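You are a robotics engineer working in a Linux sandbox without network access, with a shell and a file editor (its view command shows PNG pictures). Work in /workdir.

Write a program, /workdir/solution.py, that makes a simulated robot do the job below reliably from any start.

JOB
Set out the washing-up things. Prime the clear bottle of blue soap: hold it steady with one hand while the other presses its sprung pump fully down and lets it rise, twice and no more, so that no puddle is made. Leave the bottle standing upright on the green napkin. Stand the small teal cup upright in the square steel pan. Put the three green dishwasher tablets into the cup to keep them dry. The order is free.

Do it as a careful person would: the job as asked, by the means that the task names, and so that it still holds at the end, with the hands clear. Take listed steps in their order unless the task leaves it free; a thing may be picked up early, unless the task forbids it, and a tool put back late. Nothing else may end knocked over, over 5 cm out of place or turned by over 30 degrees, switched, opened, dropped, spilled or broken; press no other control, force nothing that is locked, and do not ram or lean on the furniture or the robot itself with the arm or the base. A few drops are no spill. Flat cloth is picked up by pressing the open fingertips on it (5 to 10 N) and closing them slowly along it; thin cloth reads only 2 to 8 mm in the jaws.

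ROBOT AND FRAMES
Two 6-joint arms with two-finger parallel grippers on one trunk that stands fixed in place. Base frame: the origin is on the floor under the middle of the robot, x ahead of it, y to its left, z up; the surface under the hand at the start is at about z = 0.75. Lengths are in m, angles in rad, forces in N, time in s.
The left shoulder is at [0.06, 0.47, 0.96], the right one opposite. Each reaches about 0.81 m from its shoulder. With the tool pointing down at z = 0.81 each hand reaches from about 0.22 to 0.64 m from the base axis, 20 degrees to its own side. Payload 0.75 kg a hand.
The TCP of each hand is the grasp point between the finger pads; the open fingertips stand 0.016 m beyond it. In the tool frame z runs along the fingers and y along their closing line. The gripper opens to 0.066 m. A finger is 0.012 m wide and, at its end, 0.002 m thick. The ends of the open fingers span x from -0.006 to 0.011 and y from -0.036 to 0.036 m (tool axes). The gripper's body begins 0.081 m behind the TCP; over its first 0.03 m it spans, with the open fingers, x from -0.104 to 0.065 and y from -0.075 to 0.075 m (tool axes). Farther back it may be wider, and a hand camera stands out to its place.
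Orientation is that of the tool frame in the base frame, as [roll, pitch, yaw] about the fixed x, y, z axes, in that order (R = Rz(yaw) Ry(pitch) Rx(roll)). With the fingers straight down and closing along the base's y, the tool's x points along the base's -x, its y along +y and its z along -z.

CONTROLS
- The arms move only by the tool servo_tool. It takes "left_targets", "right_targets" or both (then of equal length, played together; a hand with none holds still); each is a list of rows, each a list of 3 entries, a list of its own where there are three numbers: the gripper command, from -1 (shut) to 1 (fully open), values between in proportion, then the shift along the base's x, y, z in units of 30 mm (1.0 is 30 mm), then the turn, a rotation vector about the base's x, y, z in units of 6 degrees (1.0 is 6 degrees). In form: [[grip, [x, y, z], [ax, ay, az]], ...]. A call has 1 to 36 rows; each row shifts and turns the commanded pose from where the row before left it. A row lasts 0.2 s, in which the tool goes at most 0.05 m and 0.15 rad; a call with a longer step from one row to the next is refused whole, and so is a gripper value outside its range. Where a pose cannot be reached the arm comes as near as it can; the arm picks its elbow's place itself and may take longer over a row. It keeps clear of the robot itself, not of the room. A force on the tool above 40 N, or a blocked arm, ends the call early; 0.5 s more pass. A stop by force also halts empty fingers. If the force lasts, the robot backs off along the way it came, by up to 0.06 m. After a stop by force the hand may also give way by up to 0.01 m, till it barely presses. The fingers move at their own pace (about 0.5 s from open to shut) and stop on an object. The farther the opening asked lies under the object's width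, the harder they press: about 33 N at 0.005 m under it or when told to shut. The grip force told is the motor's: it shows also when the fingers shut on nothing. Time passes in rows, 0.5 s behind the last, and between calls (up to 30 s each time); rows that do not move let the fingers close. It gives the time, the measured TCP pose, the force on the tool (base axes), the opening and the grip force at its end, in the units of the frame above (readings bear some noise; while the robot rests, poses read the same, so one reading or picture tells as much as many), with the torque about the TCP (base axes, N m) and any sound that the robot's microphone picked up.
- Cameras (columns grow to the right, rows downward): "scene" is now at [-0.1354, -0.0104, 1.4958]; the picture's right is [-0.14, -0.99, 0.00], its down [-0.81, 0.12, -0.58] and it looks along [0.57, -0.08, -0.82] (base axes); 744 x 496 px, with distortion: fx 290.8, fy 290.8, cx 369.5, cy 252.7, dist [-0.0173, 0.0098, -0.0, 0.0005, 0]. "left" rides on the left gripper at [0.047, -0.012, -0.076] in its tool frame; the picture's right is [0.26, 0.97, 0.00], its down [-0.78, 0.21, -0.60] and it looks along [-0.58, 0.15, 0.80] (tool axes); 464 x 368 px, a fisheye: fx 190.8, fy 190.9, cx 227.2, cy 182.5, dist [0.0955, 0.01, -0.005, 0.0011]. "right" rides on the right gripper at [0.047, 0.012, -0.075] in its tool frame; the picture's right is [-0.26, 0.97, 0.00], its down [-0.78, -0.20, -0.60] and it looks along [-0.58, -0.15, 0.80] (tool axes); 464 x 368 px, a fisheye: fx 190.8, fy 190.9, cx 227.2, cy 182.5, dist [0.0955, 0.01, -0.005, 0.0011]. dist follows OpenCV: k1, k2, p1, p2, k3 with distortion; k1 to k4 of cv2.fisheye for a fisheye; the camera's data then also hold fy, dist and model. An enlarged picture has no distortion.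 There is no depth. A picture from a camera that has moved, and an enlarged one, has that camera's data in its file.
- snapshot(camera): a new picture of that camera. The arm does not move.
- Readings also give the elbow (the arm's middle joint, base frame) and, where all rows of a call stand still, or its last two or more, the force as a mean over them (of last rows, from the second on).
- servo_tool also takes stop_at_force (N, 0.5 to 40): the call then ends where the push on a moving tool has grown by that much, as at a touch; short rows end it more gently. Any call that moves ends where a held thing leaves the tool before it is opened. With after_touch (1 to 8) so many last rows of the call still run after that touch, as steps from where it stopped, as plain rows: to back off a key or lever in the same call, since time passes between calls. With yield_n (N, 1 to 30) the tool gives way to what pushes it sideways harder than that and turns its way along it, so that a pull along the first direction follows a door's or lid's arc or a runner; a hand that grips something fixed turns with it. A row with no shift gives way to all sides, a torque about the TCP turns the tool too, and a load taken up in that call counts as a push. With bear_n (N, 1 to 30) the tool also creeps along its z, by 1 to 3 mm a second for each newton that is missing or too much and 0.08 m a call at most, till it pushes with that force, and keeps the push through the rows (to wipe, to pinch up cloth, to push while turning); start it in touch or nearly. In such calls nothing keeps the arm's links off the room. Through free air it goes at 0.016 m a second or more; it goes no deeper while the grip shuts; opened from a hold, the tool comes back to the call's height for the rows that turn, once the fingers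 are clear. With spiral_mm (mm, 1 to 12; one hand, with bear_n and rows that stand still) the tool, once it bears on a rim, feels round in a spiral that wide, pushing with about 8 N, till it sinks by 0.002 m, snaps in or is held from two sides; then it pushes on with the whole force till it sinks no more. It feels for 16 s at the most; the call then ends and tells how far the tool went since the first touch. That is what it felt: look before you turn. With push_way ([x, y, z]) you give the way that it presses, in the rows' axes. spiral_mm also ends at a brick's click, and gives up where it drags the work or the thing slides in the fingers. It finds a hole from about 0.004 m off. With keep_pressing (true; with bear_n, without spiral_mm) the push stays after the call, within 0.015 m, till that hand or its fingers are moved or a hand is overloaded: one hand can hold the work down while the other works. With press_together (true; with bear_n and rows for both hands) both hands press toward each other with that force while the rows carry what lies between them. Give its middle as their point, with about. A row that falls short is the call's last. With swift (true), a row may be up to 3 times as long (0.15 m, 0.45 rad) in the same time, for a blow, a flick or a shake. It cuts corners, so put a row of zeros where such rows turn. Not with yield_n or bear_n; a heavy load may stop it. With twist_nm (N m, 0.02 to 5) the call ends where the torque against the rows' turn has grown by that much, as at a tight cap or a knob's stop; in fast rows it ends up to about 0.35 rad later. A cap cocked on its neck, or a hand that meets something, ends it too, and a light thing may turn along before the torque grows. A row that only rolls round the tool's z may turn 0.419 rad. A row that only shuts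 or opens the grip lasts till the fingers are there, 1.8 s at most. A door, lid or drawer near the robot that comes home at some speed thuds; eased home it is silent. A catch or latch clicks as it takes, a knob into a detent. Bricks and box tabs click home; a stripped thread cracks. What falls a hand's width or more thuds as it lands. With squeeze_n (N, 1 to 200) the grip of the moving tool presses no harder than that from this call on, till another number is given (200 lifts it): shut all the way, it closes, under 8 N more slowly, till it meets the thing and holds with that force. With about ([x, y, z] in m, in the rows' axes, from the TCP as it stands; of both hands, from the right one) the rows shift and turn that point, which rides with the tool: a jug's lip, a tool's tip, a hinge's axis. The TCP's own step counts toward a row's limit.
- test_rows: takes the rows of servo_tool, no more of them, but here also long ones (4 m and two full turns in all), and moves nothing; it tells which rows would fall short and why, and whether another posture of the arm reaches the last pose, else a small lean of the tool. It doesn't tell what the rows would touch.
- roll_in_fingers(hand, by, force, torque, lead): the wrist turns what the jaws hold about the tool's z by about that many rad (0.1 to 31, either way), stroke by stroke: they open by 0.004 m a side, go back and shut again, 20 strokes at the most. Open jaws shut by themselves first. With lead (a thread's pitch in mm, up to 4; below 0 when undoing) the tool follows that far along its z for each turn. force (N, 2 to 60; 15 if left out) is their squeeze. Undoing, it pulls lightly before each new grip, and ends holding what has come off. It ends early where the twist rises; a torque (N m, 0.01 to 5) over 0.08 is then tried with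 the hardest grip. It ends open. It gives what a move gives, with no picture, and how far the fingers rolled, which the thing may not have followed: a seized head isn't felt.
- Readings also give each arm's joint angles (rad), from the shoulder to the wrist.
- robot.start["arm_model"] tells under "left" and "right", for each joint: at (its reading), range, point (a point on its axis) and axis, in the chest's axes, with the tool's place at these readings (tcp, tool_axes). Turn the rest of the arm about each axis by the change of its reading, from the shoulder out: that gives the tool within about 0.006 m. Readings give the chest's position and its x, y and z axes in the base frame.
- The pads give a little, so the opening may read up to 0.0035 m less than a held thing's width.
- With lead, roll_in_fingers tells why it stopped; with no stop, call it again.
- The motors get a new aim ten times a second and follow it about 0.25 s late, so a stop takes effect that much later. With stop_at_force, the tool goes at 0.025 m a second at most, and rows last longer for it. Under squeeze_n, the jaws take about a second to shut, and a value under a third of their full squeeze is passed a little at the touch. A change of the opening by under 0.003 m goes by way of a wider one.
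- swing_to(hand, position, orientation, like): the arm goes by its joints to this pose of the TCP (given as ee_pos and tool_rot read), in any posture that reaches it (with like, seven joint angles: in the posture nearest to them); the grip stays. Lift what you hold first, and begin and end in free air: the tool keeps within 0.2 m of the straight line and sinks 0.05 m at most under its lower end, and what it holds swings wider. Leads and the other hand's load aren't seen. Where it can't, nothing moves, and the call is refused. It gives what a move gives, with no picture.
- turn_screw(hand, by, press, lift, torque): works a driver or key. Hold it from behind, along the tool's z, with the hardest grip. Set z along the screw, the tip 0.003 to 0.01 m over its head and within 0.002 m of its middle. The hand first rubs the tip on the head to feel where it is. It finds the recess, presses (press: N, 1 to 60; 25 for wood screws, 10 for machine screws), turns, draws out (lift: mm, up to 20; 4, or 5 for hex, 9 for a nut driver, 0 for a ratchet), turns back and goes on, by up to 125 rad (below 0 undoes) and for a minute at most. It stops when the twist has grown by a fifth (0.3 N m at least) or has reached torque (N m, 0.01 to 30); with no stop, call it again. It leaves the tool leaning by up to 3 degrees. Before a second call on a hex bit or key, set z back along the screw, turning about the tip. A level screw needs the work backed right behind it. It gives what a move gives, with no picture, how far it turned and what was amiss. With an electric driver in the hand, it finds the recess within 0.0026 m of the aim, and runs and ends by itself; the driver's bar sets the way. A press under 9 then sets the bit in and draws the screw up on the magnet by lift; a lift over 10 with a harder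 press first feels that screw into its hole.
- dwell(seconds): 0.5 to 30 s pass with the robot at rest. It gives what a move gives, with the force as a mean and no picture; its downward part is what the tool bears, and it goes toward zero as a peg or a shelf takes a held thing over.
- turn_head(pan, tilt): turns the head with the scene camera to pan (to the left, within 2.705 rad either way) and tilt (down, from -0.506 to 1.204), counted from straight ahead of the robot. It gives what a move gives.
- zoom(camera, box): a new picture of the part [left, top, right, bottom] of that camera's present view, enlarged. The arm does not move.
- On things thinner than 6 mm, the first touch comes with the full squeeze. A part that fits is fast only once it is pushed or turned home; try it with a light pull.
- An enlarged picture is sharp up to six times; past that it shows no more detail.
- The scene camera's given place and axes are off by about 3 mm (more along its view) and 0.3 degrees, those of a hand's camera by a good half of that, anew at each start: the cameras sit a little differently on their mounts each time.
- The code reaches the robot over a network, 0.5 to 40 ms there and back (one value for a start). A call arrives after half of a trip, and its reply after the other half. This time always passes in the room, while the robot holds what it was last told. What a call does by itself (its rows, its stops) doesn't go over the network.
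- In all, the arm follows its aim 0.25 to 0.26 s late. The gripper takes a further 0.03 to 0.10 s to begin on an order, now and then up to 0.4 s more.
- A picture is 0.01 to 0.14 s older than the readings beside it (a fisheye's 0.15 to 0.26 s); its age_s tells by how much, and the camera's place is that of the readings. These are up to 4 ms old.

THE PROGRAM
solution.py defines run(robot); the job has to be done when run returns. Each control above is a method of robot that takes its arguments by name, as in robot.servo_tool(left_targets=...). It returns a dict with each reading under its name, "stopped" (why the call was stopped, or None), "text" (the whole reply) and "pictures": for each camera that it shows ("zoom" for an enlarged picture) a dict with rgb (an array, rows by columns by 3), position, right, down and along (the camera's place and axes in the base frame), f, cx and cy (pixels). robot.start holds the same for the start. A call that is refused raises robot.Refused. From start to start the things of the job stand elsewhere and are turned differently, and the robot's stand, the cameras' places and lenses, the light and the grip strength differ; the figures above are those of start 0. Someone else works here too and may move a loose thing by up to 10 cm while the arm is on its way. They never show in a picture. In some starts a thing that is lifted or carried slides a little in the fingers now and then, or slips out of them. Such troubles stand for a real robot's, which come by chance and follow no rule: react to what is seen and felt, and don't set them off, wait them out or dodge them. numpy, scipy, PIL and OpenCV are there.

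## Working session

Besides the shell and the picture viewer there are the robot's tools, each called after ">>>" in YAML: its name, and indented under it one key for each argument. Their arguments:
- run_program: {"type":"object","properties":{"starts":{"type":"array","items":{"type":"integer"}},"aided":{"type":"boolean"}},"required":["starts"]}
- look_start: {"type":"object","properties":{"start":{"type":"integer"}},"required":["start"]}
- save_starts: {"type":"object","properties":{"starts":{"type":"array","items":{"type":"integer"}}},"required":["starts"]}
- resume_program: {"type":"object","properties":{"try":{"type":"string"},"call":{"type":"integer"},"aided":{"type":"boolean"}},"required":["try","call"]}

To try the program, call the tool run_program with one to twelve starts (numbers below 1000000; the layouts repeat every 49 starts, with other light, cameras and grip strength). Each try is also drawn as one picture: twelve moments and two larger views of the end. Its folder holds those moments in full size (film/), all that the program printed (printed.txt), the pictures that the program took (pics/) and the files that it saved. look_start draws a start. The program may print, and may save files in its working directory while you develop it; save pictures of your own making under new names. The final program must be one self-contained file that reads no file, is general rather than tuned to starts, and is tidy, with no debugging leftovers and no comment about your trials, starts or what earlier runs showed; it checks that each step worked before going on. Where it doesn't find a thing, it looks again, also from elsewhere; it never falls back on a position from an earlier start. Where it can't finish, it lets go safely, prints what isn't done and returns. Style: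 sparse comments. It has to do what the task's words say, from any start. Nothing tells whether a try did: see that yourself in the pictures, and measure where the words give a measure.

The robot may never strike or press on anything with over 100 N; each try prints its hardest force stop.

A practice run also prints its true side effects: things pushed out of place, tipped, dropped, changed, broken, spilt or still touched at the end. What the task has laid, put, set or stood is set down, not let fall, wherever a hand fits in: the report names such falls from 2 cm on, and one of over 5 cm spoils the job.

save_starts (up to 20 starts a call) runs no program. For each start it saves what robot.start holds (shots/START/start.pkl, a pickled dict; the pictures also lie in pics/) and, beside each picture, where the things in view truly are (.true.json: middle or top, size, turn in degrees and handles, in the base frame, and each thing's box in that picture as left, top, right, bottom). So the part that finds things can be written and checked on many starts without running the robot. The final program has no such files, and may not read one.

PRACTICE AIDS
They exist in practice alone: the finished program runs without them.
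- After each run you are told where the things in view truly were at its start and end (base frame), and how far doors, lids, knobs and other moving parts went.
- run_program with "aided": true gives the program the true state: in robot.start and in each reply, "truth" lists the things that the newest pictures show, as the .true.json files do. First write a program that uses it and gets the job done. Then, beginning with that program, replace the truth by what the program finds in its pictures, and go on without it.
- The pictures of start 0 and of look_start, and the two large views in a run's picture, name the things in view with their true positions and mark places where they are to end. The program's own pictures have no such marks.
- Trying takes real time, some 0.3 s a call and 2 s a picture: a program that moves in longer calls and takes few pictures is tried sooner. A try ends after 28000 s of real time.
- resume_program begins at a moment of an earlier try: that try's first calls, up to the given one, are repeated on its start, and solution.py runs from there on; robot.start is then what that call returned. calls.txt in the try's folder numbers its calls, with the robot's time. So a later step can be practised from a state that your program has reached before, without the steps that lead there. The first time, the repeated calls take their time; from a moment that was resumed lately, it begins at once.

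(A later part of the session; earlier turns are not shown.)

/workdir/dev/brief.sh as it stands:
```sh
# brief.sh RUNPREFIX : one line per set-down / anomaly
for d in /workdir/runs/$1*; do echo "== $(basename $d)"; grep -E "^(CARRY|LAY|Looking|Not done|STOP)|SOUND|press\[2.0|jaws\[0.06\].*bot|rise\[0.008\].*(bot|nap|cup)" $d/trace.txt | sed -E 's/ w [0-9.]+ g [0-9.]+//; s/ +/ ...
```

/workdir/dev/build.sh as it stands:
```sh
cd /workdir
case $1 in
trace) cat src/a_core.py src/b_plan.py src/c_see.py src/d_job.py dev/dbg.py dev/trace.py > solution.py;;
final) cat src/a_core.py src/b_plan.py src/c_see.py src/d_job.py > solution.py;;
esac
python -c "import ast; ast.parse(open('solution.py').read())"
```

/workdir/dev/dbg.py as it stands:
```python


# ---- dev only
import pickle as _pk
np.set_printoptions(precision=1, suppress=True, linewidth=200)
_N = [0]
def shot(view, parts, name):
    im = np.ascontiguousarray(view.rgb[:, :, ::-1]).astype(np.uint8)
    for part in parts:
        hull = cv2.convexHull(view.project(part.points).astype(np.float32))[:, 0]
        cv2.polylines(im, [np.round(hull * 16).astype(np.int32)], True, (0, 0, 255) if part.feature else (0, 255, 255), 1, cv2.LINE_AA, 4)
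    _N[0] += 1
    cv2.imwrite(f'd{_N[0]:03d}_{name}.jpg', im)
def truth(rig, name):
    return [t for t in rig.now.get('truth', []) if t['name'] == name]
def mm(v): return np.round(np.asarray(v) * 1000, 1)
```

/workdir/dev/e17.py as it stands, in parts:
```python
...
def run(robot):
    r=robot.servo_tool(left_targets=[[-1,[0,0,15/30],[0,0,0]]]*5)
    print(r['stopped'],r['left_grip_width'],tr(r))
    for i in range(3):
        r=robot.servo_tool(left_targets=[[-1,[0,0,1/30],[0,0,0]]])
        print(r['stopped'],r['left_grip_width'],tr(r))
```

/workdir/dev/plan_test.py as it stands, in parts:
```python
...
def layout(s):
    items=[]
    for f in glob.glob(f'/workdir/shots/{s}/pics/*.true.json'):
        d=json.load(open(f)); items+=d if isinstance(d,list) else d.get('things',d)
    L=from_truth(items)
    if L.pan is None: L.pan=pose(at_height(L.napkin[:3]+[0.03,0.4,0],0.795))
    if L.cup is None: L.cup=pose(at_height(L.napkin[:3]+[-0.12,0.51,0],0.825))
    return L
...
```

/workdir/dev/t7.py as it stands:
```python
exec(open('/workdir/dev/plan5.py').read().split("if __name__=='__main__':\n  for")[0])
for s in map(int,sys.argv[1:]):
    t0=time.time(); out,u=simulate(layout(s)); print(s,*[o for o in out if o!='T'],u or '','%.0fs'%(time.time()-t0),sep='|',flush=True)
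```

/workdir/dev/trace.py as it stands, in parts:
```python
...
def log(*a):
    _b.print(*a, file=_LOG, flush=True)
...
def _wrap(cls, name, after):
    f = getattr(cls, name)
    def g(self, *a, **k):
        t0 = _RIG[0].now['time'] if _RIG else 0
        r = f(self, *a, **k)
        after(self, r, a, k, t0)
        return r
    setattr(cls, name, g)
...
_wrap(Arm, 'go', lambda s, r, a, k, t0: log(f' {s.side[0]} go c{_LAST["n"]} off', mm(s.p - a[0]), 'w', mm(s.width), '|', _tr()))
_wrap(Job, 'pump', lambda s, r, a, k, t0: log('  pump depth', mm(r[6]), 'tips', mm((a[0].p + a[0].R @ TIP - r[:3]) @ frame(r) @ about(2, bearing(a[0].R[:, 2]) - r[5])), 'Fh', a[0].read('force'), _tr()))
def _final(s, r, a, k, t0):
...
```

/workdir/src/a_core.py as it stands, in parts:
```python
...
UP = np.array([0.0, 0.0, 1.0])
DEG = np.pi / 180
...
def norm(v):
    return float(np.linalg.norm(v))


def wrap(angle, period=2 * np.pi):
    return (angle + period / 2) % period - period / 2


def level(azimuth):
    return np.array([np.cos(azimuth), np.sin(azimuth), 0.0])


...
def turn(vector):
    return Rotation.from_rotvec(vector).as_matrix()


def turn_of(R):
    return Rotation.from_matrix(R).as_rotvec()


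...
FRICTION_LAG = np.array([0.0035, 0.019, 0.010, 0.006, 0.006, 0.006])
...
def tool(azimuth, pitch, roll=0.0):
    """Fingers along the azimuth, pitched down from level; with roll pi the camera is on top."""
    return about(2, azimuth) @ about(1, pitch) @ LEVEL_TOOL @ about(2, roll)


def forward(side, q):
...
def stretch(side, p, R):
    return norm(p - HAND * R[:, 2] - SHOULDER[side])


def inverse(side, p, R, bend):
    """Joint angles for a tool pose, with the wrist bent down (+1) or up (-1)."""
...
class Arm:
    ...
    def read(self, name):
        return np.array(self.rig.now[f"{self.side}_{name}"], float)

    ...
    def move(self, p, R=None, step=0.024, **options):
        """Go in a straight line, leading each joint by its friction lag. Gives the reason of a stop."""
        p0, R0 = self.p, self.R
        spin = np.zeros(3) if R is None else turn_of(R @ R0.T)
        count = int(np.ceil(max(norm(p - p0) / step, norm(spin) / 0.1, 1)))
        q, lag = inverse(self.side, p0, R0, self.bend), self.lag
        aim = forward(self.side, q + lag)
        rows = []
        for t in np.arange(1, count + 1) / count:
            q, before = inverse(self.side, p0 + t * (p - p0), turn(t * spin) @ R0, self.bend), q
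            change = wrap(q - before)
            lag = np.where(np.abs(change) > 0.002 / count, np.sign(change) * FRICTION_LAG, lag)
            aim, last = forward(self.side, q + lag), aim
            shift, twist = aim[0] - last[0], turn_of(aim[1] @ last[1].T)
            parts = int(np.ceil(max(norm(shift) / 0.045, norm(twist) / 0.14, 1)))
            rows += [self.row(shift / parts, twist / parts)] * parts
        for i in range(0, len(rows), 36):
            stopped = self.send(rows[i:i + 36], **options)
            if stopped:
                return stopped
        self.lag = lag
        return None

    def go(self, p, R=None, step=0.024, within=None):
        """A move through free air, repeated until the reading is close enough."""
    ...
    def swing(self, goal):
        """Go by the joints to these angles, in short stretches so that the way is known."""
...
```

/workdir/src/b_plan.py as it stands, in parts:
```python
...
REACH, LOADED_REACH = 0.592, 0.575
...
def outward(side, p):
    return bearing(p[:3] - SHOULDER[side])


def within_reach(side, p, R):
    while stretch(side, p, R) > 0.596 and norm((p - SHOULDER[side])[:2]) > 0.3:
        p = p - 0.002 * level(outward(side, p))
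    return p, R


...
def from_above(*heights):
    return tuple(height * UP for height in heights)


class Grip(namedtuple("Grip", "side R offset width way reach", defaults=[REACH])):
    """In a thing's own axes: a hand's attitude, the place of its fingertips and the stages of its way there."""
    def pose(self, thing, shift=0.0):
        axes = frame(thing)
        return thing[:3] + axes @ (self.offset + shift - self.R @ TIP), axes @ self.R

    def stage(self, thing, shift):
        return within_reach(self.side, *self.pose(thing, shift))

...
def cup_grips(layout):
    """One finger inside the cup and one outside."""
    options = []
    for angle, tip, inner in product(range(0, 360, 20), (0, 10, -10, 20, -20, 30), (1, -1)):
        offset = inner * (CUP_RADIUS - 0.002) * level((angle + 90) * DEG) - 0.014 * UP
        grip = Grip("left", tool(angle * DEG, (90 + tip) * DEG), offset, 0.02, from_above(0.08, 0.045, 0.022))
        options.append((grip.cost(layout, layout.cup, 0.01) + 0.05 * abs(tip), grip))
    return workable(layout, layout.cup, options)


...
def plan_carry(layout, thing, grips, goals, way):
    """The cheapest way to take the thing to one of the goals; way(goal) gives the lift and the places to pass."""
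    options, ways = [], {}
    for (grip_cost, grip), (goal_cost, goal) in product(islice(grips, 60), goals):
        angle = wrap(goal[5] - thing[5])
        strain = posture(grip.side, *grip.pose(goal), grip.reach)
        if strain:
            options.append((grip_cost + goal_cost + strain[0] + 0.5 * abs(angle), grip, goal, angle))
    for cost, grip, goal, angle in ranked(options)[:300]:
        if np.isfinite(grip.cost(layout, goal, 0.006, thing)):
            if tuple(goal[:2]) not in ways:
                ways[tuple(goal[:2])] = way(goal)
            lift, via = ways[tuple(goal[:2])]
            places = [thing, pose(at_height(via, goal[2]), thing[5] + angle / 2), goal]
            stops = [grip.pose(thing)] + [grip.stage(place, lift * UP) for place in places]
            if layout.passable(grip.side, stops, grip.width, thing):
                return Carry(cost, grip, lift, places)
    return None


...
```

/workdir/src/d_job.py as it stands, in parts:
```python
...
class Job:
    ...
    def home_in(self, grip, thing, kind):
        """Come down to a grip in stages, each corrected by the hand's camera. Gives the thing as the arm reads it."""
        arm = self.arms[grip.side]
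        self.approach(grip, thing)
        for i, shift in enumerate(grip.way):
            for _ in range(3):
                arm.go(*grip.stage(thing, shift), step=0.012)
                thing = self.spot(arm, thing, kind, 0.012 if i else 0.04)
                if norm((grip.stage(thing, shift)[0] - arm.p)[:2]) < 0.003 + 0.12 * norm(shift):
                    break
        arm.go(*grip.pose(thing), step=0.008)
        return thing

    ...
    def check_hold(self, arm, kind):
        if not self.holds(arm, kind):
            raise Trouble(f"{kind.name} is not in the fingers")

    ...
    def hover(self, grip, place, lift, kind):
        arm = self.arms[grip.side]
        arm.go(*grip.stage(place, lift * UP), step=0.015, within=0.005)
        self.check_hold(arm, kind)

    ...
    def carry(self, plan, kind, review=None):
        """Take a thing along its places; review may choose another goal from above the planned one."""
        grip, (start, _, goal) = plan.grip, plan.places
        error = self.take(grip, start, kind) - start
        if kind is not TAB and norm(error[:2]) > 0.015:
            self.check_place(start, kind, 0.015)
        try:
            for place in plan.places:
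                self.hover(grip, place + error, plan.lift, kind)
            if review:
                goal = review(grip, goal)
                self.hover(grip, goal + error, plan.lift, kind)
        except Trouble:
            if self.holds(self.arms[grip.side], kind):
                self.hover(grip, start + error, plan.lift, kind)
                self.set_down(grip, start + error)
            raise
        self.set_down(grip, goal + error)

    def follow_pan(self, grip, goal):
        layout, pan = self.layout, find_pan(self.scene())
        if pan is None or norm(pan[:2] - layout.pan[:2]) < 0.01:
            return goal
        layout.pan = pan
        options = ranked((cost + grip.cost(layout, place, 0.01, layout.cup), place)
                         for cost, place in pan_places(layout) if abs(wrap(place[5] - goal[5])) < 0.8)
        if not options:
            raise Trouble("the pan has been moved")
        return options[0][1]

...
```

```bash
cd /workdir && for r in 331 321 327 310 312 295; do echo == $r; grep -E "HIGHF|STOP|^CARRY|PLACE|FINAL bot|press\[2.0|rise\[0.008\].*(bot|nap)" runs/033_start$r/trace.txt | sed -E 's/stopped in row ([0-9]).*/row \1/; s/ w [0-9.]+ g [0-9.]+//; s/ +/ /g; s/servo_tool//; s/\| (cup|tab)( [0-9t-]+){4}.*//; s/lift 0.0//' | cut -c1-120 | grep -vE "FINAL bot.*pitch (2[5-9]|5[3-7]|4[4-7]) " | grep -v "press.*\] *$"; done
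```

```text
== 331
CARRY t=3 call 5 the bottle right 25 to [470.6 -86. ] turn 112
 HIGHF swing_to c8 right [-19.5 -21.6 -5. ] stretch 0.594
 HIGHF  c9 right [25.4 28.2 4.7] stretch 0.593
 HIGHF  c11 right [20.9 25. 2.2] stretch 0.578
 FINAL bot err [ 2.9 -1.1 -2. ] q 0.57 pitch 38 stretch 0.569
 HIGHF  c21 right [22.3 25.6 -5. ] stretch 0.573
 r press[2.0, 2.6] c30 p [460.3 -73. 923.4] F [3.5 1. 2.5] | bot 471 -74 752 t4
CARRY t=40 call 38 the bottle right 25 to [495.4 -82.4] turn 2
 FINAL bot err [-1.7 -1.7 -0.2] q 0.70 pitch 52 stretch 0.502
 r press[2.0, 2.6] c60 p [489.5 -80.4 923.7] F [3.3 1.3 3.9] | bot 494 -83 750 t1
 PLACE bot [-0.1 -0.1]
CARRY t=118 call 120 the bottle right 25 to [ 620.6 -257.9] turn -38
 FINAL bot err [-2.4 -1.8 -2.6] q 0.69 pitch 52 stretch 0.513
 r press[2.0, 2.6] c142 p [ 616.2 -255. 924.5] F [6.6 1.6 4.3] | bot 620 -256 750 t1
 r rise[0.008] c146 p [ 614.4 -255.8 936.8] F [-1.5 0.7 -8.9] | bot 619 -245 750 t0; nap 621 -266 1.00; key 502 -280 748
 HIGHF swing_to c187 left [-18.9 20.7 -0.3] stretch 0.585
 HIGHF  c200 left [ 24.7 -25.3 -3.9] stretch 0.581
 HIGHF swing_to c202 left [ 21.9 -17. 0.6] stretch 0.556
 HIGHF swing_to c223 left [-14.8 23.7 0.2] stretch 0.582
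 HIGHF  c232 left [-13.8 23.3 3.9] stretch 0.574
 HIGHF  c236 left [ 16.5 -28.2 -5.4] stretch 0.575
 HIGHF swing_to c238 left [ 21.2 -19.8 -3.4] stretch 0.553
CARRY t=234 call 255 the cup left 63 to [612.8 164.3] turn -0
 HIGHF  c272 left [-27. 16.2 -5.4] stretch 0.594
STOP call 275 row 1
CARRY t=267 call 287 the cup left 63 to [612.9 164.2] turn -0
 HIGHF  c304 left [-27.2 14.8 -4.7] stretch 0.597
 HIGHF  c307 left [ 36. -18.9 -2.5] stretch 0.596
== 321
CARRY t=4 call 6 the bottle right 25 to [318.3 -84.3] turn -73
 HIGHF swing_to c9 right [-20.9 -25. -5.8] stretch 0.595
STOP call 10 row 1
 HIGHF  c12 right [-24.1 -27.3 -9. ] stretch 0.598
CARRY t=23 call 16 the bottle right 25 to [318.2 -84.3] turn -73
 HIGHF swing_to c19 right [-20.6 -24.4 -5.9] stretch 0.595
STOP call 20 row 1
 HIGHF  c22 right [-20.1 -22.1 -8.1] stretch 0.596
CARRY t=42 call 26 the bottle right 25 to [318.2 -84.3] turn -73
 HIGHF swing_to c30 right [-19.3 -25.9 -4.6] stretch 0.589
 HIGHF  c31 right [22. 27.5 5.1] stretch 0.588
 HIGHF  c33 right [18.7 23.1 0.2] stretch 0.573
 FINAL bot err [ 0.4 0.2 -2.6] q 0.85 pitch 39 stretch 0.565
 HIGHF  c43 right [16.2 22.5 -7.4] stretch 0.572
STOP call 44 row 1
 r press[2.0, 2.6] c48 p [520.6 67.9 919.4] F [1.5 3.2 2.5] | bot 529 59 750 t1; pump 0.2
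CARRY t=78 call 58 the bottle right 25 to [318.3 -84.3] turn -73
 HIGHF swing_to c61 right [-22.7 -23.3 -5.1] stretch 0.595
 HIGHF  c62 right [27.9 26.9 6.6] stretch 0.592
STOP call 64 row 2
 HIGHF  c64 right [-18.8 -18.6 -7.8] stretch 0.592
 HIGHF  c66 right [-23.3 -23.8 -9.4] stretch 0.596
CARRY t=97 call 70 the bottle right 25 to [318.2 -84.4] turn -73
 HIGHF swing_to c74 right [-19.5 -23.2 -4.8] stretch 0.586
 HIGHF  c75 right [24.2 27.6 4.1] stretch 0.581
 HIGHF  c77 right [21.6 27. 1. ] stretch 0.569
 FINAL bot err [-0.5 0.8 -2. ] q 0.85 pitch 40 stretch 0.561
 HIGHF  c87 right [20.9 29.8 -5. ] stretch 0.565
 HIGHF  c90 right [11.2 23.8 -7.1] stretch 0.511
 r press[2.0, 2.6] c97 p [311.2 -79.8 930.2] F [0.3 2.6 4.3] | bot 309 -95 749 t2
CARRY t=137 call 105 the bottle right 25 to [318.1 -84.4] turn -0
 FINAL bot err [-0.3 -0.6 -1.2] q 0.62 pitch 78 stretch 0.457
 r press[2.0, 2.6] c126 p [326.1 -86.5 927.1] F [3.2 6.4 7.7] | bot 320 -90 750 t1
 PLACE bot [ 0.9 -0.2]
 HIGHF  c153 left [ 17.5 -21.1 5.2] stretch 0.563
 FINAL bot err [ 0.3 1. -1.3] q 0.80 pitch 49 stretch 0.540
CARRY t=219 call 186 the bottle right 25 to [ 521.1 -157.3] turn -9
 FINAL bot err [-0.4 -0.5 0.7] q 0.69 pitch 68 stretch 0.443
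 r press[2.0, 2.6] c208 p [ 527.2 -158.2 932.3] F [4.4 2.4 4.4] | bot 528 -160 750 t3
CARRY t=328 call 319 the cup left 63 to [553.5 242.9] turn -0
== 327
CARRY t=3 call 5 the bottle right 25 to [498.6 -77. ] turn -3
 HIGHF swing_to c8 right [-23.8 -15.7 -3.5] stretch 0.578
 HIGHF  c11 right [27.5 13.4 -1.4] stretch 0.561
 FINAL bot err [ 0.1 -1.9 -0.8] q 0.74 pitch 32 stretch 0.554
 HIGHF  c21 right [28.5 16.7 -7.2] stretch 0.559
 HIGHF  c23 right [23.7 13.8 -7.4] stretch 0.525
 r press[2.0, 2.6] c30 p [487.9 -76. 914.3] F [2.8 1. 6. ] | bot 496 -86 750 t1
 PLACE bot [ 0.1 -0. ]
 FINAL bot err [-1.4 -0.5 -0.8] q 0.79 pitch 58 stretch 0.516
CARRY t=87 call 90 the bottle right 25 to [ 624.5 -251.7] turn -39
 FINAL bot err [-0.6 -0. 0.4] q 0.64 pitch 52 stretch 0.525
 HIGHF  c105 right [25.3 14.9 -3.5] stretch 0.533
 r press[2.0, 2.6] c114 p [ 621.3 -256.9 923.4] F [3.2 0.4 4.2] | bot 623 -266 750 t1
CARRY t=213 call 232 the cup left 63 to [614.9 169.9] turn -0
 HIGHF  c250 left [-27.6 16.6 -4.9] stretch 0.595
== 310
CARRY t=93 call 104 the bottle left 25 to [360. -50.] turn -28
 FINAL bot err [-0.3 -2.4 3. ] q 0.68 pitch 32 stretch 0.554
 HIGHF  c119 left [ 22.9 -11.3 -9.8] stretch 0.556
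 l press[2.0, 2.6] c128 p [350.9 -54.3 915.9] F [-2.1 3.7 3.2] | bot 358 -45 750 t1; pump 0.2
CARRY t=133 call 136 the bottle right 25 to [316.1 -88.4] turn -52
 HIGHF  c139 right [15.6 21.7 7.1] stretch 0.549
 FINAL bot err [-0.5 -0.8 -1.1] q 0.80 pitch 83 stretch 0.522
 r press[2.0, 2.6] c158 p [321.2 -89.6 926.1] F [0.5 3.1 3.5] | bot 314 -87 750 t0; pump 0.5
 PLACE bot [ 0.3 -0.1]
CARRY t=214 call 216 the bottle right 25 to [ 518.7 -162.7] turn -8
 FINAL bot err [-0.1 0.2 -0. ] q 0.68 pitch 70 stretch 0.448
 HIGHF  c233 right [-16.5 -20.5 -7.4] stretch 0.536
 r press[2.0, 2.6] c238 p [ 527.8 -164.9 927.5] F [2.6 1.6 4.3] | bot 526 -164 750 t1
CARRY t=244 call 245 the cup left 63 to [552.3 236.4] turn -0
== 312
CARRY t=3 call 5 the bottle left 25 to [392.1 -85.2] turn -15
 FINAL bot err [-1.7 0.9 -1.7] q 0.71 pitch 30 stretch 0.521
 l press[2.0, 2.6] c29 p [397.2 -86. 922.1] F [-0.3 1.6 4.7] | bot 393 -85 750 t0
 PLACE bot [-0.1 -0.1]
CARRY t=90 call 92 the bottle right 25 to [ 517.8 -261. ] turn 1
 FINAL bot err [-1.4 -2.1 0.8] q 0.69 pitch 80 stretch 0.508
 r press[2.0, 2.6] c114 p [ 516.2 -254.7 925.6] F [5.4 2.6 6.3] | bot 517 -257 750 t1; pump 0.3
 r rise[0.008] c117 p [ 514.4 -256. 937.7] F [-9.8 -4.4 -5.7] | bot 508 -252 750 t0; nap 524 -263 1.00; key 411 -282 747
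CARRY t=205 call 234 the cup left 63 to [523.1 157.2] turn 0
== 295
CARRY t=3 call 5 the bottle right 25 to [ 312.3 -187.2] turn -100
 HIGHF  c8 right [24.5 16.4 5.8] stretch 0.581
 FINAL bot err [-0.6 -0.5 -0.1] q 0.80 pitch 50 stretch 0.568
 r press[2.0, 2.6] c29 p [ 323.9 -190.9 929.2] F [-0.2 1.3 3.9] | bot 312 -183 750 t3
 PLACE bot [0.1 0. ]
CARRY t=90 call 90 the bottle right 25 to [ 514. -260.7] turn 9
 FINAL bot err [-1.5 1.2 -0.2] q 0.68 pitch 82 stretch 0.390
 r press[2.0, 2.6] c112 p [ 521.6 -264.8 927. ] F [7.7 2.4 6.3] | bot 522 -266 750 t2; pump 0.4
CARRY t=198 call 219 the cup left 63 to [520.8 153.7] turn 0
 HIGHF  c240 left [ 25.2 -17.7 -1.6] stretch 0.549
```

```bash
cd /workdir && python - <<'E'
def rep(a,b):
    global s
    assert s.count(a)==1,(s.count(a),a)
    s=s.replace(a,b)
p='src/a_core.py'; s=open(p).read()
rep('''            q, before = inverse(self.side, p0 + t * (p - p0), turn(t * spin) @ R0, self.bend), q
            change = wrap(q - before)
            lag = np.where(np.abs(change) > 0.002 / count, np.sign(change) * FRICTION_LAG, lag)
            aim, last = forward(self.side, q + lag), aim
            shift, twist = aim[0] - last[0], turn_of(aim[1] @ last[1].T)
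            parts = int(np.ceil(max(norm(shift) / 0.045, norm(twist) / 0.14, 1)))
''','''            q, before = inverse(self.side, p0 + t * (p - p0), turn(t * spin) @ R0, self.bend), q
            change = wrap(q - before)
            lag, old_lag = np.where(np.abs(change) > 0.002 / count, np.sign(change) * FRICTION_LAG, lag), lag
            aim, last = forward(self.side, q + lag), aim
            shift, twist = aim[0] - last[0], turn_of(aim[1] @ last[1].T)
            haste = np.abs(change + lag - old_lag)[1:3].max() / (0.01 + 2 * max(0, 0.56 - stretch(self.side, *last)))
            parts = int(np.ceil(max(norm(shift) / 0.045, norm(twist) / 0.14, haste, 1)))
''')
rep('''        """Go in a straight line, leading each joint by its friction lag. Gives the reason of a stop."""''',
'''        """Go in a straight line, slowly when stretched out, leading each joint by its friction lag."""''')
open(p,'w').write(s)
p='src/b_plan.py'; s=open(p).read()
rep('''def within_reach(side, p, R):
    while stretch(side, p, R) > 0.596 and''','''def within_reach(side, p, R, limit=REACH):
    while stretch(side, p, R) > limit and''')
rep('''        p = p - 0.002 * level(outward(side, p))''','''        p = p - 0.001 * level(outward(side, p))''')
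rep('''        return within_reach(self.side, *self.pose(thing, shift))''','''        limit = np.clip(stretch(self.side, *self.pose(thing)), 0.56, 0.596)
        return within_reach(self.side, *self.pose(thing, shift), limit)''')
rep('''        grip = Grip("left", tool(angle * DEG, (90 + tip) * DEG), offset, 0.02, from_above(0.08, 0.045, 0.022))
''','''        R = tool(angle * DEG, (90 + tip) * DEG)
        grip = Grip("left", R, offset, 0.02, from_above(0.08, 0.045, 0.022), LOADED_REACH)
''')
rep("islice(grips, 60)","islice(grips, 120)")
open(p,'w').write(s)
p='dev/trace.py'; s=open(p).read()
rep("> 27:","> 33:")
open(p,'w').write(s)
E
(python dev/t7.py 37 1 15 27 33 10 > dev/p0.txt &); python dev/t7.py 16 30 6 26 | cut -c1-220; sleep 15; cut -c1-220 dev/p0.txt; sh dev/build.sh trace
```

```text
16|bot(-14,13) ld-132p30 t-28 l25 s558/512|bot(-19,10) rd-44p80 t-52 l25 s514/467|PRIME rd-33p27/ld-53p45|bot(0,0) rd-46p70 t-8 l25 s440/520|cup ld-61p90 t0 l63 s344/524||36s
30|bot(-19,19) ld-138p40 t10 l25 s545/501|bot(-10,19) rd126p50 t118 l25 s512/523|PRIME rd127p27/ld82p55|bot(0,0) rd121p60 t-18 l25 s530/526|cup ld-56p80 t0 l63 s388/524||23s
6|bot(-19,10) rd-66p40 t-81 l25 s521/385|PRIME ld22p27/rd37p45|bot(0,0) rd-47p60 t-8 l25 s408/509|tab rd154p45 t-23 l63 s579/491|cup ld-56p80 t0 l63 s388/524||9s
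26|bot(-13,19) ld66p40 t-52 l25 s471/530|PRIME ld47p27/rd112p55|bot(0,0) rd123p70 t-38 l25 s503/519|tab rd125p45 t27 l63 s572/489|cup ld-71p70 t40 l63 s402/524||7s
37|bot(-13,19) rd161p40 t113 l25 s571/550|PRIME ld52p27/rd112p55|bot(0,0) rd127p60 t-58 l25 s516/523|cup ld-93p60 t60 l63 s484/523||5s
1|bot(-19,10) rd-74p50 t-100 l25 s547/379|PRIME ld22p27/rd37p45|bot(0,0) rd-38p80 t-8 l25 s392/504|cup ld73p90 t0 l63 s384/523||10s
15|bot(-19,10) rd-71p50 t-95 l25 s573/378|PRIME ld22p27/rd37p45|bot(0,0) rd-38p80 t-8 l25 s392/504|cup ld73p90 t0 l63 s384/523||10s
27|bot(-19,10) rd-69p40 t-75 l25 s574/439|PRIME rd-33p27/ld-53p45|bot(0,0) rd-46p70 t-8 l25 s440/520|cup ld-61p90 t0 l63 s344/524||12s
33|bot(-10,19) rd128p30 t-4 l25 s557/483|PRIME ld52p27/rd112p55|bot(0,0) rd128p50 t-38 l25 s517/508|cup ld-93p60 t60 l63 s484/523||5s
10|bot(-10,19) rd128p50 t-11 l25 s521/451|PRIME ld57p27/rd112p55|bot(0,0) rd129p70 t-18 l25 s494/522|cup ld-65p70 t40 l63 s422/536||6s
```

```bash
cd /workdir && sed -i 's/layout.cup, 0.01) + 0.05 \* abs(tip)/layout.cup, 0.01) + 0.075 * abs(tip)/' src/b_plan.py && python dev/t7.py 37 26 6 | sed 's/.*|cup/cup/'; sh dev/build.sh trace
```

```text
cup ld-53p70 t20 l63 s427/552||4s
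cup ld-71p70 t40 l63 s402/524||6s
cup ld-56p80 t0 l63 s388/524||7s
```

>>> run_program:
  starts: [321,331,272,309]
  aided: true

```text
start 321: the program ran to its end; ended at 247 s after 254 calls; force stops 0; side effects: none; picture: runs/034_start321/film.png
truly, at the start (base frame, m): hand soap bottle middle [0.527, 0.064, 0.828], turned 173.0 degrees; hand soap pump middle [0.528, 0.068, 0.928], slid to -0.0 (shut 0.0, open 0.013); green napkin middle [0.52, -0.16, 0.75], its own corners [[0.647, 0.009, 0.75], [0.35, -0.033, 0.75], [0.392, -0.33, 0.75], [0.689, -0.288, 0.75]], 100% lying open; brush cup middle [0.4, 0.35, 0.788], turned 180.0 degrees; cakepan top [0.55, 0.24, 0.754], turned 180.0 degrees; dishwasher tablet middle [0.415, 0.232, 0.758], turned -28.0 degrees; dishwasher tablet middle [0.267, 0.114, 0.758], turned 49.0 degrees; dishwasher tablet middle [0.346, 0.109, 0.758], turned -130.0 degrees; bunch of keys middle [0.4, -0.18, 0.754], turned -150.0 degrees; cake pan middle [0.55, 0.24, 0.772], turned 180.0 degrees
truly, at the end (base frame, m): hand soap bottle middle [0.525, -0.159, 0.829], turned 90.0 degrees; hand soap pump middle [0.529, -0.159, 0.929], slid to -0.0 (shut 0.0, open 0.013); green napkin middle [0.52, -0.16, 0.75], its own corners [[0.647, 0.009, 0.75], [0.35, -0.033, 0.75], [0.392, -0.329, 0.75], [0.689, -0.288, 0.75]], 100% lying open; brush cup middle [0.549, 0.246, 0.792], turned -175.0 degrees; cakepan top [0.55, 0.24, 0.754], turned 180.0 degrees; dishwasher tablet middle [0.549, 0.244, 0.798], turned 10.0 degrees; dishwasher tablet middle [0.549, 0.246, 0.766], turned 167.0 degrees; dishwasher tablet middle [0.547, 0.246, 0.782], turned -14.0 degrees; bunch of keys middle [0.4, -0.18, 0.754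], turned -150.0 degrees
truly, parts that move: hand soap pump slides from 0 (shut) to 13 (open) mm: -0 at the start, -0 to 13 on the way, -0 at the end
Done.

start 331: the program ran to its end; ended at 322 s after 315 calls; force stops 0; side effects: none; picture: runs/034_start331/film.png
truly, at the start (base frame, m): hand soap bottle middle [0.586, -0.04, 0.828], turned -105.0 degrees; hand soap pump middle [0.582, -0.039, 0.928], slid to -0.0 (shut 0.0, open 0.013); green napkin middle [0.62, -0.26, 0.75], its own corners [[0.747, -0.091, 0.75], [0.45, -0.133, 0.75], [0.492, -0.43, 0.75], [0.789, -0.388, 0.75]], 100% lying open; brush cup middle [0.5, 0.25, 0.788], turned 180.0 degrees; cakepan top [0.65, 0.14, 0.754], turned 180.0 degrees; dishwasher tablet middle [0.464, 0.058, 0.758], turned -135.0 degrees; dishwasher tablet middle [0.325, 0.028, 0.758], turned -3.0 degrees; dishwasher tablet middle [0.424, -0.003, 0.758], turned -160.0 degrees
truly, at the end (base frame, m): hand soap bottle middle [0.63, -0.243, 0.829], turned -25.0 degrees; hand soap pump middle [0.628, -0.247, 0.929], slid to -0.0 (shut 0.0, open 0.013); green napkin middle [0.62, -0.263, 0.75], its own corners [[0.744, -0.096, 0.75], [0.455, -0.134, 0.75], [0.491, -0.429, 0.75], [0.786, -0.391, 0.75]], 100% lying open; brush cup middle [0.613, 0.162, 0.792], turned -158.0 degrees; cakepan top [0.65, 0.14, 0.754], turned 180.0 degrees; dishwasher tablet middle [0.61, 0.161, 0.782], turned -20.0 degrees; dishwasher tablet middle [0.614, 0.163, 0.766], turned 169.0 degrees; dishwasher tablet middle [0.615, 0.16, 0.798], turned -18.0 degrees; bunch of keys middle [0.5, -0.281, 0.754], turned -151.0 degrees
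truly, parts that move: hand soap pump slides from 0 (shut) to 13 (open) mm: -0 at the start, -0 to 13 on the way, -0 at the end
STOP call 166 stopped (left hand): the held thing left the tool; the commanded pose 
Looking again: the left arm was stopped: stopped (left hand): the held thing left the tool; the commanded pose is now the measured one.
Done.

start 272: the program ran to its end; ended at 501 s after 442 calls; force stops 9, the hardest at 40 N; side effects: none; picture: runs/034_start272/film.png
truly, at the start (base frame, m): hand soap bottle middle [0.527, 0.064, 0.828], turned 173.0 degrees; hand soap pump middle [0.528, 0.068, 0.928], slid to -0.0 (shut 0.0, open 0.013); green napkin middle [0.52, -0.16, 0.75], its own corners [[0.647, 0.009, 0.75], [0.35, -0.033, 0.75], [0.392, -0.329, 0.75], [0.689, -0.288, 0.75]], 100% lying open; brush cup middle [0.4, 0.35, 0.788], turned 180.0 degrees; cakepan top [0.55, 0.24, 0.754], turned -180.0 degrees; dishwasher tablet middle [0.415, 0.232, 0.758], turned -28.0 degrees; dishwasher tablet middle [0.267, 0.114, 0.758], turned 49.0 degrees; dishwasher tablet middle [0.346, 0.109, 0.758], turned -130.0 degrees
truly, at the end (base frame, m): hand soap bottle middle [0.518, -0.157, 0.829], turned 89.0 degrees; hand soap pump middle [0.522, -0.157, 0.929], slid to -0.0 (shut 0.0, open 0.013); green napkin middle [0.52, -0.162, 0.75], its own corners [[0.646, 0.005, 0.75], [0.354, -0.032, 0.75], [0.392, -0.33, 0.75], [0.689, -0.287, 0.75]], 100% lying open; brush cup middle [0.546, 0.244, 0.792], turned 173.0 degrees; cakepan top [0.55, 0.24, 0.754], turned 180.0 degrees; dishwasher tablet middle [0.543, 0.24, 0.798], turned 155.0 degrees; dishwasher tablet middle [0.546, 0.246, 0.766], turned 160.0 degrees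; dishwasher tablet middle [0.545, 0.241, 0.782], turned 159.0 degrees; bunch of keys middle [0.4, -0.18, 0.754], turned -151.0 degrees
truly, parts that move: hand soap pump slides from 0 (shut) to 13 (open) mm: -0 at the start, -0 to 13 on the way, -0 at the end
STOP call 20 stopped in row 5 (right hand): the force on the tool passed its limit 
STOP call 25 stopped in row 3 (right hand): the force on the tool passed its limit 
Looking again: the right arm was stopped: stopped in row 5 (right hand): the force on the tool passed its limit at 40 N (the readings are from after the stop); the commanded pose is now the measured one.
STOP call 51 stopped in row 5 (right hand): the force on the tool passed its limit 
STOP call 54 stopped in row 4 (right hand): the force on the tool passed its limit 
Looking again: the right arm was stopped: stopped in row 4 (right hand): the force on the tool passed its limit at 40 N (the readings are from after the stop); the commanded pose is now the measured one.
STOP call 76 stopped in row 5 (right hand): the force on the tool passed its limit 
Looking again: the right arm was stopped: stopped in row 5 (right hand): the force on the tool passed its limit at 40 N (the readings are from after the stop); the commanded pose is now the measured one.
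STOP call 105 stopped in row 2 (right hand): the force on the tool passed its limit 
STOP call 107 stopped in row 3 (right hand): the force on the tool passed its limit 
Looking again: the right arm was stopped: stopped in row 3 (right hand): the force on the tool passed its limit at 40 N (the readings are from after the stop); the commanded pose is now the measured one.
STOP call 129 stopped in row 5 (right hand): the force on the tool passed its limit 
STOP call 130 stopped in row 6 (right hand): the force on the tool passed its limit 
Looking again: the right arm was stopped: stopped in row 6 (right hand): the force on the tool passed its limit at 40 N (the readings are from after the stop); the commanded pose is now the measured one.
Looking again: the tablet is not where it was.
Done.

start 309: the program ran to its end; ended at 254 s after 253 calls; force stops 0; side effects: none; picture: runs/034_start309/film.png
truly, at the start (base frame, m): hand soap bottle middle [0.559, -0.034, 0.828], turned -167.0 degrees; hand soap pump middle [0.558, -0.03, 0.928], slid to -0.0 (shut 0.0, open 0.013); green napkin middle [0.52, -0.26, 0.75], its own corners [[0.647, -0.091, 0.75], [0.35, -0.133, 0.75], [0.392, -0.43, 0.75], [0.689, -0.388, 0.75]], 100% lying open; brush cup middle [0.4, 0.25, 0.788], turned 180.0 degrees; cakepan top [0.55, 0.14, 0.754], turned 180.0 degrees; dishwasher tablet middle [0.337, 0.07, 0.758], turned -171.0 degrees; dishwasher tablet middle [0.287, 0.011, 0.758], turned -82.0 degrees; dishwasher tablet middle [0.363, -0.012, 0.758], turned -176.0 degrees; bunch of keys middle [0.4, -0.28, 0.754], turned -150.0 degrees; cake pan middle [0.55, 0.14, 0.772], turned 180.0 degrees
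truly, at the end (base frame, m): hand soap bottle middle [0.521, -0.268, 0.829], turned 111.0 degrees; hand soap pump middle [0.524, -0.266, 0.929], slid to -0.0 (shut 0.0, open 0.013); green napkin middle [0.52, -0.261, 0.75], its own corners [[0.648, -0.092, 0.75], [0.353, -0.135, 0.75], [0.392, -0.43, 0.75], [0.689, -0.388, 0.75]], 100% lying open; brush cup middle [0.512, 0.167, 0.792], turned -176.0 degrees; cakepan top [0.55, 0.14, 0.754], turned 180.0 degrees; dishwasher tablet middle [0.513, 0.167, 0.766], turned 135.0 degrees; dishwasher tablet middle [0.513, 0.166, 0.782], turned -44.0 degrees; dishwasher tablet middle [0.508, 0.167, 0.798], turned 114.0 degrees; bunch of keys middle [0.4, -0.281, 0.754], turned -150.0 degrees
truly, parts that move: hand soap pump slides from 0 (shut) to 13 (open) mm: -0 at the start, -0 to 13 on the way, -0 at the end
Done.
```

```bash
cd /workdir && grep -E "HIGHF|STOP|^CARRY|FINAL bot|press\[2.0| r go .*bot " runs/034_start272/trace.txt | sed -E 's/stopped in row ([0-9]).*/row \1/; s/ w [0-9.]+( g [0-9.]+)?//; s/ +/ /g; s/servo_tool//; s/\| (cup|tab)( [0-9t-]+){4}.*//; s/lift 0.0//' | cut -c1-110 | head -44; echo; grep -vE "^  d[0-9]+ see" runs/034_start331/trace.txt | sed -E 's/ +/ /g' | cut -c1-220 | grep -B5 -A9 "STOP call 166"
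```

```text
CARRY t=2 call 5 the bottle right 25 to [312.3 -89.4] turn -75
 FINAL bot err [-0.9 -0.7 0. ] q 0.80 pitch 42 stretch 0.574
STOP call 20 row 5
 HIGHF  c21 right [25.7 26.3 -5.6] stretch 0.575
 r go c23 off [ 1.8 -0.1 -12.9] | bot 525 62 764 t0
STOP call 25 row 3
 r press[2.0, 2.6] c26 p [520.7 71.6 919.1] F [4.7 5.3 4.4] | bot 528 63 750 t1
CARRY t=46 call 33 the bottle right 25 to [312.3 -89.4] turn -75
 FINAL bot err [ 0.5 -2.1 5.1] q 0.86 pitch 41 stretch 0.575
 r go c49 off [0.3 3.9 2.8] | bot 525 68 770 t3
STOP call 51 row 5
STOP call 54 row 4
CARRY t=87 call 61 the bottle right 25 to [312.3 -89.4] turn -76
 FINAL bot err [-0.6 -1.3 0.8] q 0.80 pitch 41 stretch 0.573
STOP call 76 row 5
 r go c78 off [ 1.6 1.3 -3.2] | bot 517 70 770 t2
 r press[2.0, 2.6] c81 p [515. 79.7 921.1] F [1.7 1.3 4.1] | bot 522 73 750 t2
 HIGHF  c85 right [22.6 24.6 -0.9] stretch 0.574
CARRY t=130 call 88 the bottle right 25 to [312.3 -89.4] turn -76
 FINAL bot err [ 2.1 -0.1 5.7] q 0.90 pitch 41 stretch 0.581
 r go c103 off [ 3.8 2.8 -0.2] | bot 524 77 771 t2
STOP call 105 row 2
 HIGHF  c106 right [22.7 26.3 -2.8] stretch 0.582
STOP call 107 row 3
CARRY t=167 call 114 the bottle right 25 to [312.3 -89.4] turn -77
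 FINAL bot err [-1.4 -1.8 0.4] q 0.80 pitch 42 stretch 0.575
STOP call 129 row 5
STOP call 130 row 6
CARRY t=204 call 137 the bottle right 25 to [312.3 -89.4] turn -77
 FINAL bot err [ 0.8 -1.5 -0.6] q 0.87 pitch 40 stretch 0.561
 r go c154 off [2.7 1.3 3.2] | bot 513 66 776 t2
 r go c157 off [-0.6 -2.5 -2.3] | bot 410 -16 762 t2
 r go c160 off [ 0.1 -1.1 -1.5] | bot 309 -91 760 t3
 r press[2.0, 2.6] c163 p [314. -78.7 934.6] F [-1. -3. 3.2] | bot 309 -93 749 t3; pump 0.5
CARRY t=250 call 171 the bottle right 25 to [310.8 -90.5] turn 0
 FINAL bot err [ 0.6 -1. -2. ] q 0.75 pitch 77 stretch 0.454
 r go c185 off [-0.7 0.9 -4.6] | bot 303 -97 772 t1
 r go c187 off [ 0.1 -1.5 1.1] | bot 310 -94 778 t0
 r go c189 off [-0.2 0.6 1.1] | bot 313 -87 777 t0
 r press[2.0, 2.6] c192 p [323.6 -88.4 927. ] F [2.3 2.4 4. ] | bot 318 -90 751 t0
 FINAL bot err [-2.7 1.8 1.8] q 0.83 pitch 26 stretch 0.308
 FINAL bot err [ 0.6 -0.5 -0.7] q 0.78 pitch 48 stretch 0.539
CARRY t=337 call 254 the bottle right 25 to [ 514.2 -161.7] turn -8
 FINAL bot err [ 1.7 -2.7 -0.1] q 0.63 pitch 68 stretch 0.443

 FINAL tab err [-1.6 -0.9 0.5] q 0.96 pitch 89 stretch 0.514
 l jaws[0.0] c163 p [324.3 28.9 775. ] w 25.1 g 20.9 F [-5.3 7.6 5.9] | 
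 l go c164 off [ 2.3 -0.6 -4. ] w 15.5 | tab 330 25 786 t26
 d039 INHAND tab [-4.2 -2.1 8.3] lean [ 0. -0.] q 0.33 tab 331 23 775 t43
DELIVER t=175 call 165 
STOP call 166 stopped (left hand): the held thing left the tool; the commanded pose 
Looking again: the left arm was stopped: stopped (left hand): the held thing left the tool; the commanded pose is now the measured one.
 l jaws[0.044] c167 p [337.1 31.6 846.2] w 44.2 g 0.0 F [-9.2 13.9 1.3] | tab 372 -57 750 t180
 l rise[0.01] c169 p [335.5 34.3 855.5] w 44.2 g 0.1 F [-2.6 6. -6.1] | 
 l go c170 off [ 1.1 -0.9 -8.1] w 44.2 | 
SURVEY s040 {'bot': '630 -241 246', 'cup': '504 255 0', 'pan': '652 143 -0', 'nap': '621 -258 7'} ['424 0 20', '464 60 44', '372 -54 92'] [([501.8, -285.6], 41)] gap -172.8
 truth bot 630 -243 750 t0; pump 0.0; nap 620 -263 1.00; cup 500 250 750 t0; tab 464 58 750 t0; tab 372 -57 750 t180; tab 424 -3 750 t0; key 500 -281 747 t4
FETCH t=183 call 172 
 l jaws[0.044] c173 p [ 283.2 398.5 1094.7] w 44.2 g 0.0 F [10.8 -3.7 4.9] | 
 l go c177 off [0.8 0.4 0.1] w 44.2 | 
```

```bash
cd /workdir && python - <<'E'
def rep(a,b):
    global s
    assert s.count(a)==1,(s.count(a),a)
    s=s.replace(a,b)
p='src/d_job.py'; s=open(p).read()
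rep('''        arm = self.arms[grip.side]
        arm.go(*grip.stage(place, lift * UP), step=0.015, within=0.005)
        self.check_hold(arm, kind)
''','''        """Bring the load over a place. A stretched arm lifts and draws in by its joints, aiming over its sag."""
        arm, (p, R) = self.arms[grip.side], grip.stage(place, lift * UP)
        stretched = stretch(arm.side, arm.p, arm.R) > 0.545
        if stretched:
            arm.swing(inverse(arm.side, p + 0.016 * UP, R, arm.bend))
        if not stretched or stretch(arm.side, p, R) < 0.545:
            arm.go(p, R, step=0.015, within=0.005)
        self.check_hold(arm, kind)
''')
rep('''            if review:
                goal = review(grip, goal)
                self.hover(grip, goal + error, plan.lift, kind)
''','''            if review and (other := review(grip, goal)) is not None:
                goal = other
                self.hover(grip, goal + error, plan.lift, kind)
''')
rep('''        if pan is None or norm(pan[:2] - layout.pan[:2]) < 0.01:
            return goal
''','''        if pan is None or norm(pan[:2] - layout.pan[:2]) < 0.01:
            return None
''')
open(p,'w').write(s)
p='dev/trace.py'; s=open(p).read()
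rep('''_wrap(Job, 'pump',''','''_wrap(Job, 'hover', lambda s, r, a, k, t0: log('  HOVER off', mm(s.arms[a[0].side].p - a[0].stage(a[1], a[2] * UP)[0]), 'stretch %.3f' % stretch(a[0].side, s.arms[a[0].side].p, s.arms[a[0].side].R), 'dt %.1f' % (s.rig.now['time'] - t0)))
_wrap(Job, 'pump',''')
open(p,'w').write(s)
E
sh dev/build.sh trace; python --version
```

```text
Python 3.13.15
```

>>> run_program:
  starts: [272,380,349]
  aided: true

```text
start 272: the program ran to its end; ended at 385 s after 367 calls; force stops 0; side effects: none; picture: runs/035_start272/film.png
truly, at the start (base frame, m): hand soap bottle middle [0.527, 0.064, 0.828], turned 173.0 degrees; hand soap pump middle [0.528, 0.068, 0.928], slid to -0.0 (shut 0.0, open 0.013); green napkin middle [0.52, -0.16, 0.75], its own corners [[0.647, 0.009, 0.75], [0.35, -0.033, 0.75], [0.392, -0.329, 0.75], [0.689, -0.288, 0.75]], 100% lying open; brush cup middle [0.4, 0.35, 0.788], turned 180.0 degrees; cakepan top [0.55, 0.24, 0.754], turned -180.0 degrees; dishwasher tablet middle [0.415, 0.232, 0.758], turned -28.0 degrees; dishwasher tablet middle [0.267, 0.114, 0.758], turned 49.0 degrees; dishwasher tablet middle [0.346, 0.109, 0.758], turned -130.0 degrees
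truly, at the end (base frame, m): hand soap bottle middle [0.508, -0.161, 0.829], turned 110.0 degrees; hand soap pump middle [0.512, -0.159, 0.929], slid to -0.0 (shut 0.0, open 0.013); green napkin middle [0.52, -0.163, 0.75], its own corners [[0.649, 0.006, 0.75], [0.353, -0.042, 0.75], [0.39, -0.33, 0.75], [0.687, -0.292, 0.75]], 100% lying open; brush cup middle [0.543, 0.243, 0.792], turned 174.0 degrees; cakepan top [0.55, 0.24, 0.754], turned -180.0 degrees; dishwasher tablet middle [0.34, 0.272, 0.763], turned -55.0 degrees; dishwasher tablet middle [0.543, 0.245, 0.766], turned 164.0 degrees; dishwasher tablet middle [0.543, 0.242, 0.782], turned -3.0 degrees; bunch of keys middle [0.4, -0.18, 0.754], turned -150.0 degrees
truly, parts that move: hand soap pump slides from 0 (shut) to 13 (open) mm: -0 at the start, -0 to 13 on the way, -0 at the end
Looking again: the tablet is not where it was.
Looking again: the tablet is not in the fingers.
Looking again: the tablet is not where it was.
Looking again: the tablet is not where it was.
Not done: 2 of 3 tablets are in the cup.

start 380: the program ran to its end; ended at 310 s after 319 calls; force stops 0; side effects: none; picture: runs/035_start380/film.png
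truly, at the start (base frame, m): hand soap bottle middle [0.586, -0.04, 0.828], turned -105.0 degrees; hand soap pump middle [0.582, -0.039, 0.928], slid to -0.0 (shut 0.0, open 0.013); green napkin middle [0.62, -0.26, 0.75], its own corners [[0.747, -0.091, 0.75], [0.45, -0.133, 0.75], [0.492, -0.429, 0.75], [0.789, -0.388, 0.75]], 100% lying open; brush cup middle [0.5, 0.25, 0.788], turned 180.0 degrees; cakepan top [0.65, 0.14, 0.754], turned -180.0 degrees; dishwasher tablet middle [0.464, 0.058, 0.758], turned -135.0 degrees; dishwasher tablet middle [0.325, 0.028, 0.758], turned -3.0 degrees; dishwasher tablet middle [0.424, -0.003, 0.758], turned -160.0 degrees
truly, at the end (base frame, m): hand soap bottle middle [0.621, -0.26, 0.829], turned -30.0 degrees; hand soap pump middle [0.619, -0.264, 0.929], slid to -0.0 (shut 0.0, open 0.013); green napkin middle [0.62, -0.26, 0.75], its own corners [[0.747, -0.092, 0.75], [0.45, -0.133, 0.75], [0.492, -0.429, 0.75], [0.789, -0.388, 0.75]], 100% lying open; brush cup middle [0.607, 0.16, 0.792], turned -155.0 degrees; cakepan top [0.65, 0.14, 0.754], turned -180.0 degrees; dishwasher tablet middle [0.605, 0.16, 0.782], turned -179.0 degrees; dishwasher tablet middle [0.607, 0.159, 0.766], turned 2.0 degrees; dishwasher tablet middle [0.608, 0.16, 0.798], turned -5.0 degrees; bunch of keys middle [0.5, -0.28, 0.754], turned -150.0 degrees
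truly, parts that move: hand soap pump slides from 0 (shut) to 13 (open) mm: -0 at the start, -0 to 13 on the way, -0 at the end
Done.

start 349: the program ran to its end; ended at 304 s after 316 calls; force stops 0; side effects: none; picture: runs/035_start349/film.png
truly, at the start (base frame, m): hand soap bottle middle [0.425, 0.062, 0.828], turned 179.0 degrees; hand soap pump middle [0.425, 0.066, 0.928], slid to -0.0 (shut 0.0, open 0.013); green napkin middle [0.57, -0.21, 0.75], its own corners [[0.697, -0.041, 0.75], [0.4, -0.083, 0.75], [0.442, -0.379, 0.75], [0.739, -0.338, 0.75]], 100% lying open; brush cup middle [0.45, 0.3, 0.788], turned 180.0 degrees; cakepan top [0.6, 0.19, 0.754], turned -180.0 degrees; dishwasher tablet middle [0.358, 0.191, 0.758], turned 137.0 degrees; dishwasher tablet middle [0.341, 0.091, 0.758], turned -57.0 degrees; dishwasher tablet middle [0.565, 0.052, 0.758], turned -157.0 degrees; bunch of keys middle [0.45, -0.23, 0.754], turned -150.0 degrees
truly, at the end (base frame, m): hand soap bottle middle [0.552, -0.217, 0.829], turned 93.0 degrees; hand soap pump middle [0.556, -0.217, 0.929], slid to -0.0 (shut 0.0, open 0.013); green napkin middle [0.576, -0.207, 0.751], its own corners [[0.701, -0.043, 0.75], [0.412, -0.086, 0.75], [0.452, -0.363, 0.75], [0.741, -0.331, 0.75]], 98% lying open; brush cup middle [0.557, 0.208, 0.792], turned 177.0 degrees; cakepan top [0.6, 0.19, 0.754], turned 180.0 degrees; dishwasher tablet middle [0.556, 0.209, 0.766], turned 163.0 degrees; dishwasher tablet middle [0.556, 0.211, 0.782], turned -11.0 degrees; dishwasher tablet middle [0.557, 0.21, 0.798], turned -18.0 degrees; bunch of keys middle [0.457, -0.221, 0.756], turned -148.0 degrees
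truly, parts that move: hand soap pump slides from 0 (shut) to 13 (open) mm: -0 at the start, -0 to 13 on the way, -0 at the end
Done.
```

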